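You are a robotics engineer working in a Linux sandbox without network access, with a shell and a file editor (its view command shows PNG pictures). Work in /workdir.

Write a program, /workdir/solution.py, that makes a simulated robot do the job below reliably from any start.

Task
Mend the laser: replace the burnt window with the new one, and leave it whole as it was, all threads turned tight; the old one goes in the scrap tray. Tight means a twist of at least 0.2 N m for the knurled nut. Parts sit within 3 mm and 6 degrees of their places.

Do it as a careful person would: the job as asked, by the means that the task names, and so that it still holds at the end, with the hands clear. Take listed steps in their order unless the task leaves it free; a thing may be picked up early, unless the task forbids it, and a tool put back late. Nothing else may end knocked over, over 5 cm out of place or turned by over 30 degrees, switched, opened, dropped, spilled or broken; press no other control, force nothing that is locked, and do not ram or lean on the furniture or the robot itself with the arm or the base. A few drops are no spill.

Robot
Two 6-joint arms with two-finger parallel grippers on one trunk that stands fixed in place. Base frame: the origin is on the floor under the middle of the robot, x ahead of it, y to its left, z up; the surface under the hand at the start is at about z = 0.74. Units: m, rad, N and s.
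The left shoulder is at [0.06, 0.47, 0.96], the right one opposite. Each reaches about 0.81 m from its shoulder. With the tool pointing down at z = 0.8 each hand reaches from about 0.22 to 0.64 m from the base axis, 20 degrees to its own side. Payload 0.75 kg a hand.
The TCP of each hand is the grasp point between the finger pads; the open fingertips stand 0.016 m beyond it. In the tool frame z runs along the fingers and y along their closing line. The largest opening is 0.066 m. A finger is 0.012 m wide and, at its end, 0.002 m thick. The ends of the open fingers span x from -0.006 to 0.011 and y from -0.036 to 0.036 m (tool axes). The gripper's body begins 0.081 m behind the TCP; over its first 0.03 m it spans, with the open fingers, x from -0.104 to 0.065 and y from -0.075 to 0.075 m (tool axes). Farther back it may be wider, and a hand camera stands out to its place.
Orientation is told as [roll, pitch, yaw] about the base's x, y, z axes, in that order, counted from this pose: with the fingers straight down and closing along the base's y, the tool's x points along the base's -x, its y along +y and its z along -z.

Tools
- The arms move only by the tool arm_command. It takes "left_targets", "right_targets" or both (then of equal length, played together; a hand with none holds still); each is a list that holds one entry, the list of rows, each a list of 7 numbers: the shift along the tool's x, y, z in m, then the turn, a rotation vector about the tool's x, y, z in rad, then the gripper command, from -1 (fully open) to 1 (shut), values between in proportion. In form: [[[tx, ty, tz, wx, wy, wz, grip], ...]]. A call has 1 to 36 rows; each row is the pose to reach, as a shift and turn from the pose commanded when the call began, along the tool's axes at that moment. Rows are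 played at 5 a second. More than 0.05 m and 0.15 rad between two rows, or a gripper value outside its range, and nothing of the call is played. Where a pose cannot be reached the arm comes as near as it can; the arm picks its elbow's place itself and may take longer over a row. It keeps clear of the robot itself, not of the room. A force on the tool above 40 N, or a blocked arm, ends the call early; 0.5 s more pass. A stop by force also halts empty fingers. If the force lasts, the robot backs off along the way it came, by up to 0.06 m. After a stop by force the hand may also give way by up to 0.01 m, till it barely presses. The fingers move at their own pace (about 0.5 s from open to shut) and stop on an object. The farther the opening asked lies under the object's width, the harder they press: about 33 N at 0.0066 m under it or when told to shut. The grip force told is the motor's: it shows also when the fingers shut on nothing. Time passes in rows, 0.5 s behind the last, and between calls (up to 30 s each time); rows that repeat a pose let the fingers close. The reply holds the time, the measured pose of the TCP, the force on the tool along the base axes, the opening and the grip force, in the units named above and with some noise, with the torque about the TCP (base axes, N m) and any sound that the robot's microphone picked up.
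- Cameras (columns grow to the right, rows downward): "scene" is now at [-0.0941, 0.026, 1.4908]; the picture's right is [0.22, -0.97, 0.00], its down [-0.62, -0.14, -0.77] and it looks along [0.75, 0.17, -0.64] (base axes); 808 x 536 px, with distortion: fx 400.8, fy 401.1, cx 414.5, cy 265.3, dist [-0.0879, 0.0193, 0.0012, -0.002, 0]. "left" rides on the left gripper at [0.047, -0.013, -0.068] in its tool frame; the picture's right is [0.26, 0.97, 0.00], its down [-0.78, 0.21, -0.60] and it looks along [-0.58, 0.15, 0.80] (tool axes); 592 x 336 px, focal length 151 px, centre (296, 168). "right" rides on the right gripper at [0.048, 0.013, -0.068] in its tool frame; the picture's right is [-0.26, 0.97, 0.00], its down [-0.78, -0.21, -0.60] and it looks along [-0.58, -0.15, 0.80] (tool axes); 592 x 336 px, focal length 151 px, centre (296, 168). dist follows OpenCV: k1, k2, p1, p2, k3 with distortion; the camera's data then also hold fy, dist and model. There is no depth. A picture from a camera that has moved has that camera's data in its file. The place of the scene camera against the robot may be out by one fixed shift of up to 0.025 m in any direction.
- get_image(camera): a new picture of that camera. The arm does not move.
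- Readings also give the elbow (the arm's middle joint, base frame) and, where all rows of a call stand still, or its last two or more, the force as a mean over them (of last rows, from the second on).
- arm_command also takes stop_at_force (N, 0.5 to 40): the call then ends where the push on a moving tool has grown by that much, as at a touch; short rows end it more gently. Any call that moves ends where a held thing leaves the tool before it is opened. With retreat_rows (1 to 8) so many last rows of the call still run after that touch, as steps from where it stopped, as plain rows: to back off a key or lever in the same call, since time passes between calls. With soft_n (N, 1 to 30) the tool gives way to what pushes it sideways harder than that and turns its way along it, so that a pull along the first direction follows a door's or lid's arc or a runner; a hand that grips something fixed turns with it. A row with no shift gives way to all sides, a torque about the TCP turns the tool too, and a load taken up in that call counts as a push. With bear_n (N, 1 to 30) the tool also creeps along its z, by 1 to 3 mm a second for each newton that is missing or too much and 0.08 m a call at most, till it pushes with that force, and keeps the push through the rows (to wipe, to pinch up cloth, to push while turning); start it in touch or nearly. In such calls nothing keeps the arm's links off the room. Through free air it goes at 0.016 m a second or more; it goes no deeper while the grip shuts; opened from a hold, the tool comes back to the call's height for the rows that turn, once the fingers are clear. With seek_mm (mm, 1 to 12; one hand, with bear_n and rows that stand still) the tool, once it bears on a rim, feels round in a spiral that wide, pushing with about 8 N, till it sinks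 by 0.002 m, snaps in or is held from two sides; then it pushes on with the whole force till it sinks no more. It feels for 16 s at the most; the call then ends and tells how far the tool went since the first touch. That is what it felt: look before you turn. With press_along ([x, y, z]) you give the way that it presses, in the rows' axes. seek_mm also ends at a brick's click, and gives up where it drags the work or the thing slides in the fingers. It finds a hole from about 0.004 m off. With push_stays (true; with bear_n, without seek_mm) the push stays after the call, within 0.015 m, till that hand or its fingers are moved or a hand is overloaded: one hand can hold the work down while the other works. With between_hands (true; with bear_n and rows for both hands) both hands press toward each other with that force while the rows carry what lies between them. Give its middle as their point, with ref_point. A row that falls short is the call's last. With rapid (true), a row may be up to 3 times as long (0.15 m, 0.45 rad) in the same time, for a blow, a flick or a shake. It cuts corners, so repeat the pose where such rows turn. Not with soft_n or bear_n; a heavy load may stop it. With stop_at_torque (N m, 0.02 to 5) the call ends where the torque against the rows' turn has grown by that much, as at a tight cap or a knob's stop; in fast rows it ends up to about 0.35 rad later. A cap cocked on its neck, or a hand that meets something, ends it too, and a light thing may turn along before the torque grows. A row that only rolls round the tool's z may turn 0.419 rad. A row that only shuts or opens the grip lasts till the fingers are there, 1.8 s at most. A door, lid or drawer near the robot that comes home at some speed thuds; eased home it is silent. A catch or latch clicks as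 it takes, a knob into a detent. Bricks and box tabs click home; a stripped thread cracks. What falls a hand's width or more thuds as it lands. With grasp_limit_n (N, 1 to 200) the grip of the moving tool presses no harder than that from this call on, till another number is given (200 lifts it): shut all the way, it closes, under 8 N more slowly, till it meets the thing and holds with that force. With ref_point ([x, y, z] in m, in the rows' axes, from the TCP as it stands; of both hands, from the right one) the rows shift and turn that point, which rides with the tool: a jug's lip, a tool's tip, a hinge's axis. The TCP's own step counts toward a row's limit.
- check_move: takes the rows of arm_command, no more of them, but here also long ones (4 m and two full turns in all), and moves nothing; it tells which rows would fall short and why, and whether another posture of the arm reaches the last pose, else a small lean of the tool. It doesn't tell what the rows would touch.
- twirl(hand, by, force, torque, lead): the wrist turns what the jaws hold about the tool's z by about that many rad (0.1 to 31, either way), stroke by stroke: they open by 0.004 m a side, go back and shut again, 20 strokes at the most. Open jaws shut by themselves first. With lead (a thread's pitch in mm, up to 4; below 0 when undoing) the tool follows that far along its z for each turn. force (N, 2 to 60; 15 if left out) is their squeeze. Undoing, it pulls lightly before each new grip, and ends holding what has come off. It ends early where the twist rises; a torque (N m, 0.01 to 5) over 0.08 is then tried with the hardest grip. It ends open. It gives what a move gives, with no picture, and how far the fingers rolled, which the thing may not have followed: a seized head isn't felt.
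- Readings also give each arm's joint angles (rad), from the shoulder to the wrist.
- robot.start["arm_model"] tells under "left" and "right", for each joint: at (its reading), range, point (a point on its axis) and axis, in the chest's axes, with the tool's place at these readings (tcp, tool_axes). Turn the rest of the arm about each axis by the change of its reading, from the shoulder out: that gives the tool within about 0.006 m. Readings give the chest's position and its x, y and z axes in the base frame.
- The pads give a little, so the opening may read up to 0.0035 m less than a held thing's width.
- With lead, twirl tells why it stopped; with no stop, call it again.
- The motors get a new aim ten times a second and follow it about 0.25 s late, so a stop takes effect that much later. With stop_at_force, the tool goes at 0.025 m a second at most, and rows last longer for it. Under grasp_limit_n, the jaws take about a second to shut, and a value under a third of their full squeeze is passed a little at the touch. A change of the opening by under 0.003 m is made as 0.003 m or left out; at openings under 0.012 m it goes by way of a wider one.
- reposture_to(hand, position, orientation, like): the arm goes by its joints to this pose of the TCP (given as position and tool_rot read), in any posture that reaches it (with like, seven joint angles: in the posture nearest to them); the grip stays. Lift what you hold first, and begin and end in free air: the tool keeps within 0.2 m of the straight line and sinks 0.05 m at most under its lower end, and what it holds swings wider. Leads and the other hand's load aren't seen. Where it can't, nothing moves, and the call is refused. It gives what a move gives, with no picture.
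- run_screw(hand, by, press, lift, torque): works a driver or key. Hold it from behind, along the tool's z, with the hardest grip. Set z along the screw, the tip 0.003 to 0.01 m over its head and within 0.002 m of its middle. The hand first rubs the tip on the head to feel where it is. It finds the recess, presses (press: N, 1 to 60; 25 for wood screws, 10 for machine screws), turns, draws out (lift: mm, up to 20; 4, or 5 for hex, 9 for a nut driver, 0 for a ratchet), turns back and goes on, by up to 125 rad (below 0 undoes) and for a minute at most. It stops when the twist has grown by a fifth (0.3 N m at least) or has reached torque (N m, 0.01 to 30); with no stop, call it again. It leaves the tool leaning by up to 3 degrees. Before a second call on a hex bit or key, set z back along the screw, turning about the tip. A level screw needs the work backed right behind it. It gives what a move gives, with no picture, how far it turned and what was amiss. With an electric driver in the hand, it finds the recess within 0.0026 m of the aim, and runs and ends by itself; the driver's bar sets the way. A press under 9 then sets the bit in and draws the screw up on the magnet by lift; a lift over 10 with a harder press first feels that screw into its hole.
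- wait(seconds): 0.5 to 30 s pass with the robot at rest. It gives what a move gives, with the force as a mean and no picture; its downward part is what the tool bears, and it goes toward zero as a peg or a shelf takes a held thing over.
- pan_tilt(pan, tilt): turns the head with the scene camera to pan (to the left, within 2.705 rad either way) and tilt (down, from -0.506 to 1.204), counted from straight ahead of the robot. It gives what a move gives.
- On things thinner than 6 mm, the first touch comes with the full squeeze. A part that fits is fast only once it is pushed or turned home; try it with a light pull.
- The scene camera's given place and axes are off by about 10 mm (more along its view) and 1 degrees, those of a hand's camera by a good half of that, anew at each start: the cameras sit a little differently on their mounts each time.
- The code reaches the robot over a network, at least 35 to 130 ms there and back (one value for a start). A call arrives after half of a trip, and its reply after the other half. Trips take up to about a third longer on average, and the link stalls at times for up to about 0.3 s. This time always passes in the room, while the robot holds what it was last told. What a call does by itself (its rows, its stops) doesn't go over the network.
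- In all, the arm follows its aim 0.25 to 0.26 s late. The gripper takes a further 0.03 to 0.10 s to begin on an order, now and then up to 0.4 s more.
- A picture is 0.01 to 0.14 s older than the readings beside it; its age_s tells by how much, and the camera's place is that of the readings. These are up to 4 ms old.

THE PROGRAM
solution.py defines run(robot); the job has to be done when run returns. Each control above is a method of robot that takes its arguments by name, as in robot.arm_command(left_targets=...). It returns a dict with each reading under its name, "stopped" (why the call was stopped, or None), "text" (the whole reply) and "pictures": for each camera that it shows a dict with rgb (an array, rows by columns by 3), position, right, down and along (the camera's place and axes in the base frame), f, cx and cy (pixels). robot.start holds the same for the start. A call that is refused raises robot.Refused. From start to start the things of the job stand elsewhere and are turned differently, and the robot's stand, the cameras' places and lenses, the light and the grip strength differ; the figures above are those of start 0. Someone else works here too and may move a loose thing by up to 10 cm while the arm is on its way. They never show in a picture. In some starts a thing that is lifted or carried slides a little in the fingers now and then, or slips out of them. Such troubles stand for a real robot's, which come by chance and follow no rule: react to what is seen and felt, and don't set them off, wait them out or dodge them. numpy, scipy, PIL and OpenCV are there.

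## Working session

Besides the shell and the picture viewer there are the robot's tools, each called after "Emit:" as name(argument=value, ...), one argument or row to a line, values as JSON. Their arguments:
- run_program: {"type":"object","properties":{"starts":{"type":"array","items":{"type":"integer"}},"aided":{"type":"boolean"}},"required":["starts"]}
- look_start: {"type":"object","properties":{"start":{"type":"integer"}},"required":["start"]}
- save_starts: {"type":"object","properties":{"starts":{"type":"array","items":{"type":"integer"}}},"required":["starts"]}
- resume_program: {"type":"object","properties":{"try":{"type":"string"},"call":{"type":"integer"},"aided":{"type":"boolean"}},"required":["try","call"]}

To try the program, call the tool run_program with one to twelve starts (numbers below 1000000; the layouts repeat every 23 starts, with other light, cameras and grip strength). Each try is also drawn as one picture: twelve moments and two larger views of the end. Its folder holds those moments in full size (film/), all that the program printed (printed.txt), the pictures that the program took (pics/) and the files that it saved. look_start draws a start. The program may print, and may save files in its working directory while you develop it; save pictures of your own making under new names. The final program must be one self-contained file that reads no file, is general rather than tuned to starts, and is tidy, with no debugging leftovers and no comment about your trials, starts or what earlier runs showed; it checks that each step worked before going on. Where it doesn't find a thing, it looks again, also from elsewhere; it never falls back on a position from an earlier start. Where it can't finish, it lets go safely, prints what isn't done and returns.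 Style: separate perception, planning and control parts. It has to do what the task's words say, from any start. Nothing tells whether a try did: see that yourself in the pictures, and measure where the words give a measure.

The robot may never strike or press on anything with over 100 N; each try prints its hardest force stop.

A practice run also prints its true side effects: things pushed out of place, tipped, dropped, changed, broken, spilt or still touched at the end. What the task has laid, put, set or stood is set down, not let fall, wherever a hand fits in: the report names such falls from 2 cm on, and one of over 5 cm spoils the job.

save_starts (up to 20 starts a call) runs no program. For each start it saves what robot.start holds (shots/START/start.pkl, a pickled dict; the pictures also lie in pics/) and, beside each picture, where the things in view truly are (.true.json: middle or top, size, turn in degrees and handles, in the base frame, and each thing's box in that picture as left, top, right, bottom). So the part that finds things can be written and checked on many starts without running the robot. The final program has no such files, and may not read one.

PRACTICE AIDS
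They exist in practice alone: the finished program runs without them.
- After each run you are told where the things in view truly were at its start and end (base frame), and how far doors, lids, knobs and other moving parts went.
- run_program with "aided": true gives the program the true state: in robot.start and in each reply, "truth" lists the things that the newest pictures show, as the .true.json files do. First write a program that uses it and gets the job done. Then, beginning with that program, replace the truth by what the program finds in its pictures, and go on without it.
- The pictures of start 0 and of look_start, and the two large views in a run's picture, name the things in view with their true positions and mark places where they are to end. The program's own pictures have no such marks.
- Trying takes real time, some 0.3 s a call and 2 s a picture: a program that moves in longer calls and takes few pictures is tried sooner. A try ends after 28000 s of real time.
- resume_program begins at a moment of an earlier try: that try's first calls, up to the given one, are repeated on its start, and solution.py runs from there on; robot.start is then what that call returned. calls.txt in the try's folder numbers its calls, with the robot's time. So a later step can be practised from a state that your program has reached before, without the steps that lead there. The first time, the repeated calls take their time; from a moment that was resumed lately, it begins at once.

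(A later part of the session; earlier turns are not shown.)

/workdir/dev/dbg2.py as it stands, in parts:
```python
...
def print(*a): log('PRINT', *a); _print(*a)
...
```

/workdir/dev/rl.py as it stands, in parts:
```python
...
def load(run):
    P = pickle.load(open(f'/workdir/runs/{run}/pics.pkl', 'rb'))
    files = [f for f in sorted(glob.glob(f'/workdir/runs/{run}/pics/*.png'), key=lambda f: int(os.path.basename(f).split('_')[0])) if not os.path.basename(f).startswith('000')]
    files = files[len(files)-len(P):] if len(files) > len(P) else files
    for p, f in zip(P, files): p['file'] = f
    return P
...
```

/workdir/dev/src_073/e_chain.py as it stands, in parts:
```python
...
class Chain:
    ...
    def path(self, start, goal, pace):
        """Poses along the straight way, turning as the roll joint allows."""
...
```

View /workdir/runs/073_start485/film.png

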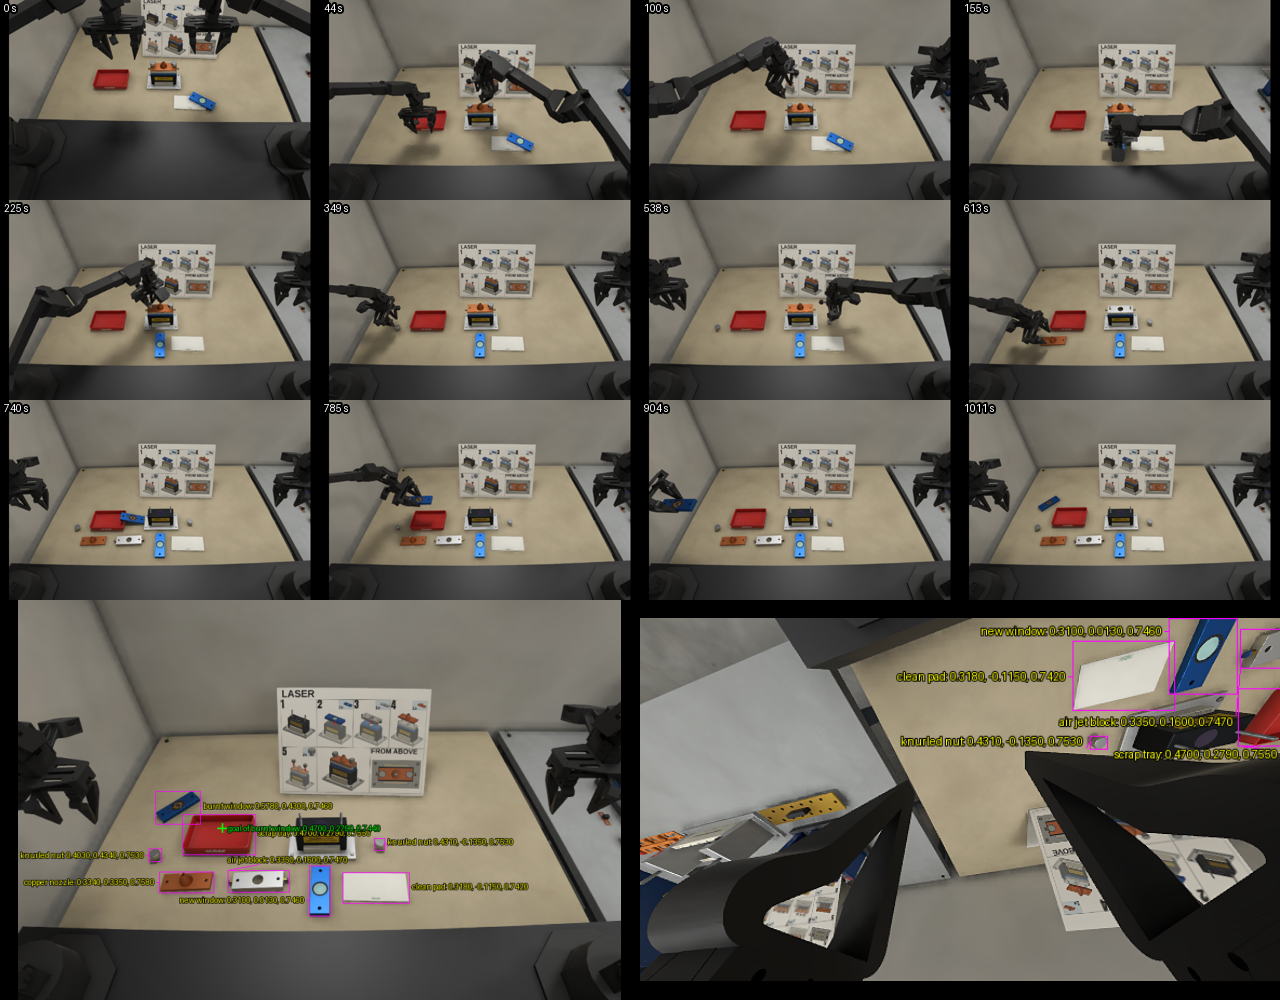

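View /workdir/runs/073_start495/film.png

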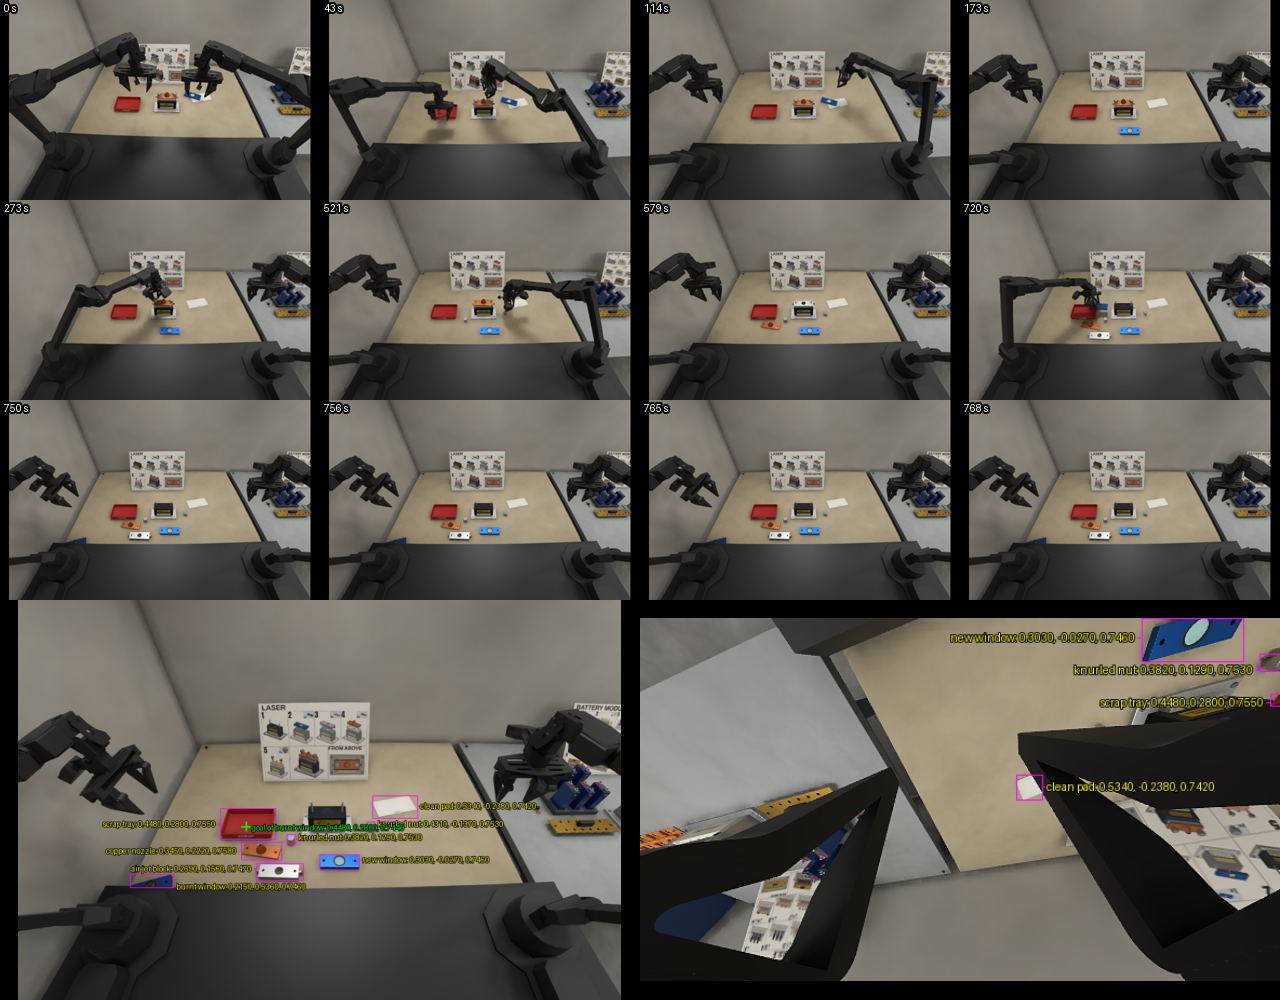

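```bash
cd /workdir; cat dev/src/e_plan.py
```

```text
# ======================================================================
# Planning: what lies where, how to grip it and where to put it
# ======================================================================

# The tool's pose as seen from the middle of the pads' hold on a nut.
FROM_PADS = pose((0, 0, -9 * MM))
NUT_PADS = NUT.tips + FINGERTIP[2] + FROM_PADS[2, 3]
# How far a hand that is at the table may lean: with its camera underneath, and with it on top.
LEANS = (-0.93, 0.68)
# The attitudes in which a nut may be let go, the most upright first.
NUT_RELEASES = [resting(NUT, (way * tilt, 0, 0))
                for tilt, way in grid((0, 0.12, 0.22, PROPPED, np.pi / 2, 1.78, 1.98, np.pi), (1, -1))[1:-1]]


def plate_grip(kind, way, lean=0.25, cant=0.0, along=0.0):
    """The tool's pose on a plate, gripped across; way +1 leans the wrist toward the plate's +y."""
    tips = max(kind.tips, 2.5 * MM + abs(cant) * FULL_OPENING / 2)
    return hand_pose((0, along, tips), way * np.pi / 2, (-way * lean, cant, 0)) @ pose(-FINGERTIP)


def nut_grips(P, easy):
    """Grips on a nut that lies at P, with their costs; easy is the yaw that suits the arm.

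    The fingers take its head, or both ends of one that lies level. Leaning
    one way to pick a fallen nut up, and the other to set it down, turns it.
    """
    if abs(P[2, 2]) < 0.7:
        ways = [(np.arctan2(P[1, 2], P[0, 2]) + k * np.pi / 2, NUT_HEIGHT / 2 if k % 2 else NUT_PADS)
                for k in range(0, 4, 1 if abs(P[2, 2]) < 0.2 else 2)]
    else:
        ways = [(easy + swing, NUT_PADS) for swing in np.arange(-3, 3.1, 0.5)]
    for (yaw, along), lean in itertools.product(ways, np.arange(-10, 8) * 0.09):
        T = level_pose(carry(P, UP * along), yaw) @ hand_pose((0, 0, 0), 0, (0, lean, 0)) @ FROM_PADS
        T = shifted(T, UP * max(lowest(NUT, P) + 3 * MM - carry(T, FINGER[:2])[:, 2].min(), 0))
        grip = inverse(P) @ T
        awkward = max(3 * lean, -6 * lean) + 5 * by_ends(grip) + 10 * (slant(grip) > 0.1)
        yield abs(wrap(yaw - easy)) + awkward + 10 * least_tilt(NUT, grip), grip


def plate_grips(kind, easy):
    """Grips on a plate, with their costs; easy is the way that suits the arm."""
    alongs, cants = ((0, 0.012, -0.012), [0]) if kind is NOZZLE else ((0, 0.018, -0.018, 0.034, -0.034), (0, 0.1, -0.1))
    for way, lean, cant, along in grid((1, -1), (0.25, 0.1, 0.4, 0.55, 0, -0.15, -0.3, -0.45), cants, alongs):
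        cost = abs(lean - 0.25) + 5 * abs(cant) + 12 * abs(along) + 0.2 * (way != easy)
        yield cost, plate_grip(kind, way, lean, cant, along)


def approach(T, opening):
    """Points that a hand passes on the last of its way to T."""
    points = carry(T, np.vstack([finger_points(opening), PALM]))
    return np.vstack([points - back * T[:3, 2] for back in (0, 0.04, 0.08)])


def slant(grip):
    """The angle between a hand and the upright axis of the part that it grips."""
    return np.arccos(np.clip(-grip[2, 2], -1, 1))


def lean_of(T):
    """How far a hand leans about its closing line; above zero its camera is on the upper side."""
    return np.arctan2(T[2, 0], -T[2, 2])


def by_ends(grip):
    """Whether the fingers close along a nut's axis."""
    return abs(grip[2, 1]) > 0.7


def ways_down(kind, grip):
    """The attitudes in which a hand can set a part down, the most upright first."""
    def possible(T):
        return LEANS[0] < lean_of(T) < LEANS[1] and abs(T[2, 1]) < 0.3
    return (A for A in NUT_RELEASES if possible(A @ grip)) if kind is NUT else [np.eye(4)]


def least_tilt(kind, grip):
    """How nearly upright a part can be set down once it is gripped so."""
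    return min((tilt_of(A) for A in ways_down(kind, inverse(squared(inverse(grip))))), default=np.pi)


def settled(P):
    """The pose that a part takes when it is let go at P: it tips onto its base, or a nut onto its side."""
    tilt = tilt_of(P)
    rest = 0 if tilt < 0.3 else np.pi / 2 if 1.6 < tilt < 2.1 else tilt
    return pose(P[:3, 3], turn(unit(np.cross(UP, P[:3, 2])) * (rest - tilt)) @ P[:3, :3])


def squared(hold):
    """A part's pose in the tool frame once the pads have centred it, with its x along their closing line."""
    if by_ends(inverse(hold)):
        return hold
    x, z = np.array([0, np.copysign(1, hold[1, 0]), 0]), unit(hold[:3, 2] * (1, 0, 1))
    return pose(hold[:3, 3] * (1, 0, 1), np.c_[x, np.cross(z, x), z])


def eased(kind, grip):
    """The grip on a part when it is set down: the table swings back a plate that hangs steeply between the pads."""
    excess = 0 if kind is NUT else lean_of(grip) - np.clip(lean_of(grip), -0.5, 0.58)
    return grip @ pose(FINGERTIP) @ pose(axes=turn((0, -excess, 0))) @ pose(-FINGERTIP)


def stroke_pose(arm, place, way):
    """The tool's pose on a nut whose underside is at place, ready for a half turn; way +1 is clockwise.

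    Where the arm cannot hold the hand upright, it leans about the pads.
    """
    pads = place + UP * NUT_PADS
    yaw = way * np.pi / 2 - arm.chain.sign * arm.chain.bearing(hand_pose(pads, 0))
    T = hand_pose(pads, yaw) @ FROM_PADS
    for _ in range(3):
        T = pose(pads, arm.as_true(arm.chain.within_reach(arm.as_read(T), 0.597))[:3, :3]) @ FROM_PADS
    return T


class Part:
    """A thing that can be moved.

    pose is where it was last seen and seat its place on the laser; without is a
    view of the scene from a time when it was surely not on the table. tried
    holds the tool's poses in the attempts to get at it since it was last held,
    and fell tells whether it left the hand by accident then.
    """

    def __init__(self, name, kind, seat=(0, 0, 0), seated=False, clean=False):
        self.name, self.kind, self.seat, self.seated, self.clean = name, kind, pose(seat), seated, clean
        self.pose, self.without, self.tried, self.fell, self.half_turns = None, None, [], False, 0
        self.half = np.max([hull.corners[:, :2] for hull in kind.bulk], axis=(0, 1))
        self.underside = grid(np.linspace(-1, 1, 4) * self.half[0], np.linspace(-1, 1, 9) * self.half[1], [0])


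class Bench:
    """What is known of the things on the table."""

    # Where the body of a gripper may be: off the robot, the walls, the leaflet and the table.
    AIRSPACE = np.array([(0.185, -0.545, TABLE_Z + 0.016), (0.66, 0.545, 2)])
    # How much wider than a part the fingers open, and how far they keep from other things.
    ROOMY, CRAMPED = (16 * MM, 8 * MM), (9 * MM, 1.5 * MM)
    CLOSE, PRESS_OPENING, PINCH_OPENING = 18 * MM, 62 * MM, 39 * MM

    def __init__(self):
        self.tray = Part("scrap tray", TRAY)
        self.new = Part("new window", WINDOW, (0, 0, BODY_TOP), clean=True)
        self.burnt = Part("burnt window", WINDOW, (0, 0, BODY_TOP), seated=True)
        self.block = Part("air jet block", BLOCK, (0, 0, 93 * MM), seated=True)
        self.nozzle = Part("nozzle", NOZZLE, (0, 0, 107.8 * MM), seated=True)
        self.nuts = [Part("left nut", NUT, (0, STUD_Y, 115 * MM), seated=True),
                     Part("right nut", NUT, (0, -STUD_Y, 115 * MM), seated=True)]
        self.parts = [self.tray, self.new, self.burnt, self.block, self.nozzle, *self.nuts]
        self.bare = None
        self.place_laser(np.eye(4))

    def place_laser(self, laser):
        self.laser = laser
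        for part in self.parts:
            if part.seated:
                part.pose = self.seat(part)

    def seat(self, part):
        return self.laser @ part.seat

    def seat_for(self, part, grip, arm):
        """The seat of a plate, turned end for end if the wrist would else lie on the far side."""
        return min((self.seat(part), self.seat(part) @ HALF_TURN), key=lambda P: arm.chain.stretch(P @ grip))

    @property
    def top(self):
        return TABLE_Z + (LASER_TOP if self.nozzle.seated else STUD_TOP)

    @property
    def plates(self):
        """The plates that are on the studs."""
        return [part for part in self.parts if part.seated and part.kind is not NUT]

    @property
    def stack(self):
        """The height of the uppermost face of the laser."""
        return max([BODY_TOP] + [part.seat[2, 3] + thickness(part.kind) for part in self.plates])

    def _others(self, *parts):
        return [part for part in self.parts if part.pose is not None and part not in parts]

    def loose(self, *without):
        return [part for part in self._others(*without) if not part.seated]

    def laser_things(self, *without):
        return [(BODY, self.laser)] + [(p.kind.shape, p.pose) for p in self._others(*without) if p.seated]

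    def buried(self):
        """The plates that lie under another one."""
        return sorted(self.plates, key=lambda plate: plate.seat[2, 3])[:-1]

    def things(self, *without):
        return [(BODY, self.laser)] + [(p.kind.bulk, p.pose) for p in self._others(*without)]

    def solids(self, *without):
        return [(BODY_BULK, self.laser)] + [(p.kind.bulk, p.pose) for p in self._others(*without)]

    def flats(self, part):
        """What a part may come to lie on: half the outline, the height and the pose of each."""
        plates = [plate for plate in self.loose(part, self.tray, *self.nuts) if upright(plate.pose)]
        return [(BASE_HALF, BASE_TOP, self.laser)] + [(p.kind.half, thickness(p.kind), p.pose) for p in plates]

    def is_taken(self, part, T):
        """Whether another part is known to be where a part at T would have its middle."""
        middle = carry(T, [UP * part.kind.level])
        return any(clearance([(other.kind.bulk, other.pose)], middle) < 0 for other in self._others(part))

    def supported(self, T):
        """A measured pose, set right onto the top of the laser if it lies about there."""
        rise = TABLE_Z + self.stack - T[2, 3]
        return shifted(T, UP * rise) if apart(T, self.laser) < 0.05 and tilt_of(T) < 0.1 and abs(rise) < 6 * MM else T

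    def in_tray(self, part):
        return part.pose is not None and lies_over(part.pose[:3, 3], (0.04, 0.06), self.tray.pose)

    def on_table(self, part):
        return part.pose is not None and lowest(part.kind, part.pose) < TABLE_Z + 0.04

    def hand_fits(self, arm, part, T, opening, margin):
        """Whether a hand can come to T along its own axis, touching nothing but the part."""
        palm, (low, high) = carry(T, PALM), self.AIRSPACE
        too_close = carry(arm.as_read(T), PALM)[:, 0].min() < low[0]
        if too_close or (palm[:, 1:] < low[1:]).any() or (palm > high - margin).any():
            return False
        return arm.reaches(T, stretch=0.588) and clearance(self.solids(part), approach(T, opening)) > margin

    def neighbours(self, part, points):
        """The other loose things that come close to some points."""
        return [other for other in self.loose(part) if clearance([(other.kind.bulk, other.pose)], points) < self.CLOSE]

    def beside(self, part):
        """The other loose parts that may be in the way of a hand at a part, the nearest first."""
        outline = carry(part.pose, part.underside + UP * part.kind.level)
        gaps = {other: clearance([(other.kind.bulk, other.pose)], outline) for other in self.loose(part, self.tray)}
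        return sorted((other for other in gaps if gaps[other] < 0.05), key=gaps.get)

    def opening(self, arm, part, P, grip, fits=(ROOMY, CRAMPED)):
        """How far the fingers open for a grip on a part that lies at P; None where they have no room."""
        T, floor = P @ grip, min(TABLE_Z, lowest(part.kind, P))
        for slack, margin in fits:
            opening = part.kind.width + slack
            if carry(T, finger_points(opening))[:, 2].min() > floor and self.hand_fits(arm, part, T, opening, margin):
                return opening
        return None

    def in_sight(self, part, P, T):
        """Whether a hand at T has a free sight of a part at P."""
        return not hidden(self.things(part), carry(T, LENS), carry(P, [UP * part.kind.level])).any()

    def grips(self, arm, part, P, suits):
        """The tool's possible poses in the frame of a part at P, the easiest first; none that has failed twice."""
        sign, kind = arm.chain.sign, part.kind
        options = nut_grips(P, sign * np.pi / 2) if kind is NUT else plate_grips(kind, sign * np.sign(P[1, 1]))

        def failures(T):
            return sum(apart(T, other) < 0.02 and T[:3, 0] @ other[:3, 0] > 0.85 for other in part.tried)
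        options = [grip for _, grip in sorted(options, key=lambda option: option[0])
                   if suits(part, grip) and failures(P @ grip) < 2]
        for fit, grip in itertools.product((self.ROOMY, self.CRAMPED), options):
            if self.opening(arm, part, P, grip, [fit]):
                if fit is self.CRAMPED or self.in_sight(part, P, backed(P @ grip, 0.08)):
                    yield grip

    def hovers(self, arm, part, P, heights):
        """Poses from which a hand's camera has a free sight of a place, the nearest first."""
        target, inward = P[:3, 3] + UP * 0.012, unit(np.cross(UP, arm.chain.shoulder - P[:3, 3]))
        off_platform, off_wall = np.array([(0, 0.35, 0), (np.copysign(0.35, P[1, 3]), 0, 0)])
        leans = (np.zeros(3), 0.3 * inward, 0.6 * inward, off_platform, off_platform + 0.3 * inward, off_wall)
        for height, swing in grid(heights, (0, -1.1, 1.1, -2.2, 2.2, 3.1)):
            for lean in leans:
                T = backed(hand_pose(target, arm.chain.sign * (np.pi / 2 + swing), lean), height)
                if self.in_sight(part, P, T) and self.hand_fits(arm, part, T, FULL_OPENING, 0.015):
                    yield T
                    break

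    def _sweeps(self, arm, part, T, shift):
        way = (shifted(T, share * shift) for share in (0, 0.5, 1))
        return all(self.hand_fits(arm, part, stage, self.PRESS_OPENING, 4 * MM) for stage in way)

    def topples(self, arm, part):
        """Ways to push a plate that stands on its edge over onto its base: the tool's pose and its shift."""
        P, corners = part.pose, carry(part.pose, part.kind.shape[0].corners)
        crest, baseward = corners[np.argsort(corners[:, 2])[4:]].mean(axis=0), -unit(P[:3, 2] * (1, 1, 0))
        flat = carry(level_pose((*crest[:2], TABLE_Z + 5 * MM), yaw_of(P)), part.underside)
        ways = [baseward] if part.kind is NOZZLE else [baseward, -baseward]
        others = self.solids(part) + swollen([PLATFORM], 0.04)
        for way in sorted(ways, key=lambda way: -clearance(others, flat + 0.03 * way)):
            behind = level_pose(crest - 0.028 * way - 0.016 * UP, yaw_of(P))
            for lean, cant, yaw in grid((0, 0.25, -0.25, 0.5, -0.5), (0, 0.2, -0.2), (0, np.pi)):
                T = behind @ hand_pose((0, 0, 0), yaw, (cant, lean, 0)) @ pose(-FINGERTIP)
                if self._sweeps(arm, part, T, 0.055 * way):
                    yield T, 0.055 * way

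    def drags(self, arm, part):
        """Ways to draw a plate aside with the fingertips on its top: the tool's pose and its shift, shortest first."""
        P, others, rim = part.pose, self.solids(part), carry(part.pose, part.underside)
        rim[:, 2] = np.maximum(rim[:, 2], TABLE_Z) + 5 * MM
        least = min(clearance(others, rim), 3 * MM) - 1.5 * MM
        presses = [P @ hand_pose((0, 0, thickness(part.kind)), yaw, (0, lean, 0)) @ pose(-FINGERTIP)
                   for lean, yaw in grid((0, 0.3, -0.3, 0.5, -0.5), (0, np.pi))]
        presses = [T for T in presses if self.hand_fits(arm, part, T, self.PRESS_OPENING, 4 * MM)]
        for length, angle in grid((0.04, 0.07, 0.1, 0.14), yaw_of(P) + np.arange(12) * np.pi / 6) if presses else ():
            shift = length * np.array([np.cos(angle), np.sin(angle), 0])
            swept = np.vstack([rim + share * shift for share in np.linspace(0.1, 1, 10)])
            if clearance(others, swept) > least and swept[:, 0].min() > min(rim[:, 0].min(), 0.2) - MM:
                yield from itertools.islice(((T, shift) for T in presses if self._sweeps(arm, part, T, shift)), 1)

    def pinches(self, arm, nut):
        """Grips that take a nut anyhow, for where the fingers cannot take it squarely; the roomiest first."""
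        middle = pose((*carry(nut.pose, UP * 16 * MM)[:2], lowest(NUT, nut.pose) + 5 * MM))
        for margin, lean, yaw in grid((6 * MM, 1.5 * MM), (0, 0.3, -0.3, 0.55, -0.55), np.arange(18) * np.pi / 9):
            T = middle @ hand_pose((0, 0, 0), yaw) @ pose(axes=turn((0, lean, 0))) @ pose(-FINGERTIP)
            if self.hand_fits(arm, nut, T, self.PINCH_OPENING, margin):
                yield inverse(nut.pose) @ T

    @staticmethod
    def suits_laser(part, grip):
        """Whether a part that is held so can be put on the studs."""
        if part.kind is NUT:
            return slant(grip) < 0.1
        return 0.15 < lean_of(grip) < 0.47 and abs(grip[2, 1]) < 0.08 and abs(grip[1, 3]) < 0.018

    def _room(self, part, reserved):
        """For each cell of an Overview, how far the bare table reaches around it."""
        free = self.bare.copy()
        for half, T in [(BASE_HALF, self.laser)] + [(p.half, p.pose) for p in self._others(part)] + reserved:
            free &= (abs((Overview.CELLS - T[:2, 3]) @ T[:2, :2]) > half).any(axis=2)
        return cv2.distanceTransform(free.astype(np.uint8), cv2.DIST_L2, 5) * Overview.STEP

    def spots(self, arm, part, grip, reserved, shared=False, attitude=np.eye(4)):
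        """Poses on the bare table at which an arm can put a part down in an attitude, the best first.

        Shared ones lie between the arms. The others keep to the arm's own side,
        to leave the middle free.
        """
        room = self._room(part, reserved)
        places = grid(np.arange(0.27, 0.585, 0.01), np.arange(-0.45, 0.455, 0.01))
        own, other = (np.linalg.norm(places * (1, side) - arm.chain.shoulder[:2], axis=1) for side in (1, -1))
        cost = 4 * np.maximum(own - 0.5, 0) + 4 * np.maximum(0.34 - own, 0)
        cost += 4 * np.maximum(0.3 - places[:, 0], 0) + 2 * np.maximum(places[:, 0] - self.laser[0, 3] - 0.01, 0)
        if shared:
            cost += 3 * np.maximum(other - 0.5, 0)
        else:
            cost += np.maximum(0.66 - other, 0) + 0.3 * np.linalg.norm(places - self.laser[:2, 3], axis=1)
        easy = arm.chain.sign * np.pi / 2 - heading(attitude @ grip)[0]
        options = []
        for swing in np.arange(-3, 5) * np.pi / 4:
            covered = places[:, None] + (part.underside @ turn(UP * (easy + swing)).T)[:, :2]
            least = room[tuple(np.round((covered - Overview.CORNER) / Overview.STEP).astype(int).T)].min(axis=0)
            total = cost + 0.12 * abs(swing) - 6 * np.minimum(least, 0.042)
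            usable = (least > 0.022) & (own < (0.53 if part.kind is NOZZLE else 0.62))
            options += [(total[i], i, easy + swing) for i in np.flatnonzero(usable)]
        options.sort()
        for _, i, yaw in options[:300] + options[300::11]:
            spot = level_pose((*places[i], TABLE_Z), yaw) @ attitude
            if self.hand_fits(arm, part, spot @ grip, part.kind.width + self.ROOMY[0], self.ROOMY[1]):
                yield spot
```

```bash
cd /workdir; cat > /tmp/sheet.py <<'E'
import glob,os,json,sys
import numpy as np
from PIL import Image, ImageDraw
run,lo,hi=sys.argv[1],int(sys.argv[2]),int(sys.argv[3]); out=sys.argv[4]
fs=sorted(glob.glob(f'runs/{run}/pics/*.png'),key=lambda f:int(os.path.basename(f).split('_')[0]))
sel=[f for f in fs if lo<=int(os.path.basename(f).split('_')[0])<=hi and 'scene' not in f]
print([os.path.basename(f)[:-4] for f in fs if lo<=int(os.path.basename(f).split('_')[0])<=hi])
ims=[]
for f in sel[:20]:
    j=json.load(open(f[:-3]+'json')); print(os.path.basename(f), np.round(np.array(j['position'])*1000), j['along'])
    im=Image.open(f).convert('RGB').crop((116,30,476,300))
    ImageDraw.Draw(im).text((3,3),os.path.basename(f),fill=(255,255,0)); ims.append(im)
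W=Image.new('RGB',(360*4,270*((len(ims)+3)//4)))
for k,i in enumerate(ims): W.paste(i,(360*(k%4),270*(k//4)))
W.save(out)
E
python3 /tmp/sheet.py 073_start485 400 600 /tmp/a.png; python3 /tmp/sheet.py 073_start495 400 600 /tmp/b.png
```

```text
['400_left', '406_left', '412_left', '416_left', '422_left', '428_left', '431_left', '441_scene', '442_scene', '443_scene', '444_scene', '448_left', '451_left', '456_left', '461_left', '467_left', '481_scene', '484_left', '486_left', '496_scene', '499_left', '501_left', '507_scene', '510_left', '512_left', '518_scene', '521_left', '523_left', '529_scene', '532_left', '534_left', '540_scene', '543_left', '545_left', '552_left']
400_left.png [344. 136. 865.] [-0.149, 0.3847, -0.9109]
406_left.png [342. 150. 872.] [-0.1643, 0.392, -0.9052]
412_left.png [457. -14. 984.] [-0.1631, 0.4085, -0.8981]
416_left.png [457. -15. 931.] [-0.1598, 0.4029, -0.9011]
422_left.png [456. -15. 910.] [-0.1491, 0.3996, -0.9045]
428_left.png [458. -15. 964.] [-0.1533, 0.3919, -0.9071]
431_left.png [456. -15. 974.] [-0.1623, 0.3937, -0.9048]
448_left.png [480. 145. 912.] [-0.0652, 0.424, -0.9033]
451_left.png [464. 137. 864.] [-0.1519, 0.4045, -0.9019]
456_left.png [468. 127. 852.] [-0.1666, 0.4251, -0.8897]
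461_left.png [466. 282. 881.] [-0.1403, 0.1301, -0.9815]
467_left.png [447. 270. 854.] [-0.1419, 0.1387, -0.9801]
484_left.png [468. 285. 867.] [-0.1605, 0.141, -0.9769]
486_left.png [451. 274. 847.] [-0.1533, 0.1567, -0.9757]
499_left.png [467. 285. 869.] [-0.1604, 0.1348, -0.9777]
501_left.png [459. 269. 860.] [-0.1408, 0.2033, -0.969]
510_left.png [477. 276. 880.] [-0.1569, 0.1942, -0.9683]
512_left.png [461. 269. 856.] [-0.147, 0.2117, -0.9662]
521_left.png [481. 274. 882.] [-0.1533, 0.1838, -0.971]
523_left.png [466. 267. 859.] [-0.1419, 0.2055, -0.9683]
['400_left', '406_left', '408_left', '414_left', '422_left', '424_left', '427_left', '439_left', '446_left', '455_left', '457_left', '462_left', '468_scene', '469_scene', '470_scene', '473_scene', '474_scene', '475_scene', '478_scene', '479_scene', '480_scene', '483_scene', '484_scene', '485_scene', '488_scene', '489_scene', '490_scene']
400_left.png [285. 157. 883.] [-0.1845, 0.3125, -0.9318]
406_left.png [457. -10. 991.] [-0.1882, 0.3249, -0.9268]
408_left.png [457.  -8. 942.] [-0.1832, 0.3128, -0.932]
414_left.png [458.  -7. 922.] [-0.1787, 0.3109, -0.9335]
422_left.png [458.  -6. 996.] [-0.1847, 0.3056, -0.934]
424_left.png [458.  -6. 996.] [-0.1841, 0.3051, -0.9343]
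427_left.png [457.  -6. 945.] [-0.1741, 0.3018, -0.9373]
439_left.png [458.  -7. 924.] [-0.1736, 0.303, -0.937]
446_left.png [459.  -6. 984.] [-0.182, 0.3018, -0.9358]
455_left.png [464. 160. 905.] [-0.1654, 0.2985, -0.94]
457_left.png [483. 161. 905.] [-0.1699, 0.3037, -0.9375]
462_left.png [428. 160. 904.] [-0.165, 0.3012, -0.9391]
```

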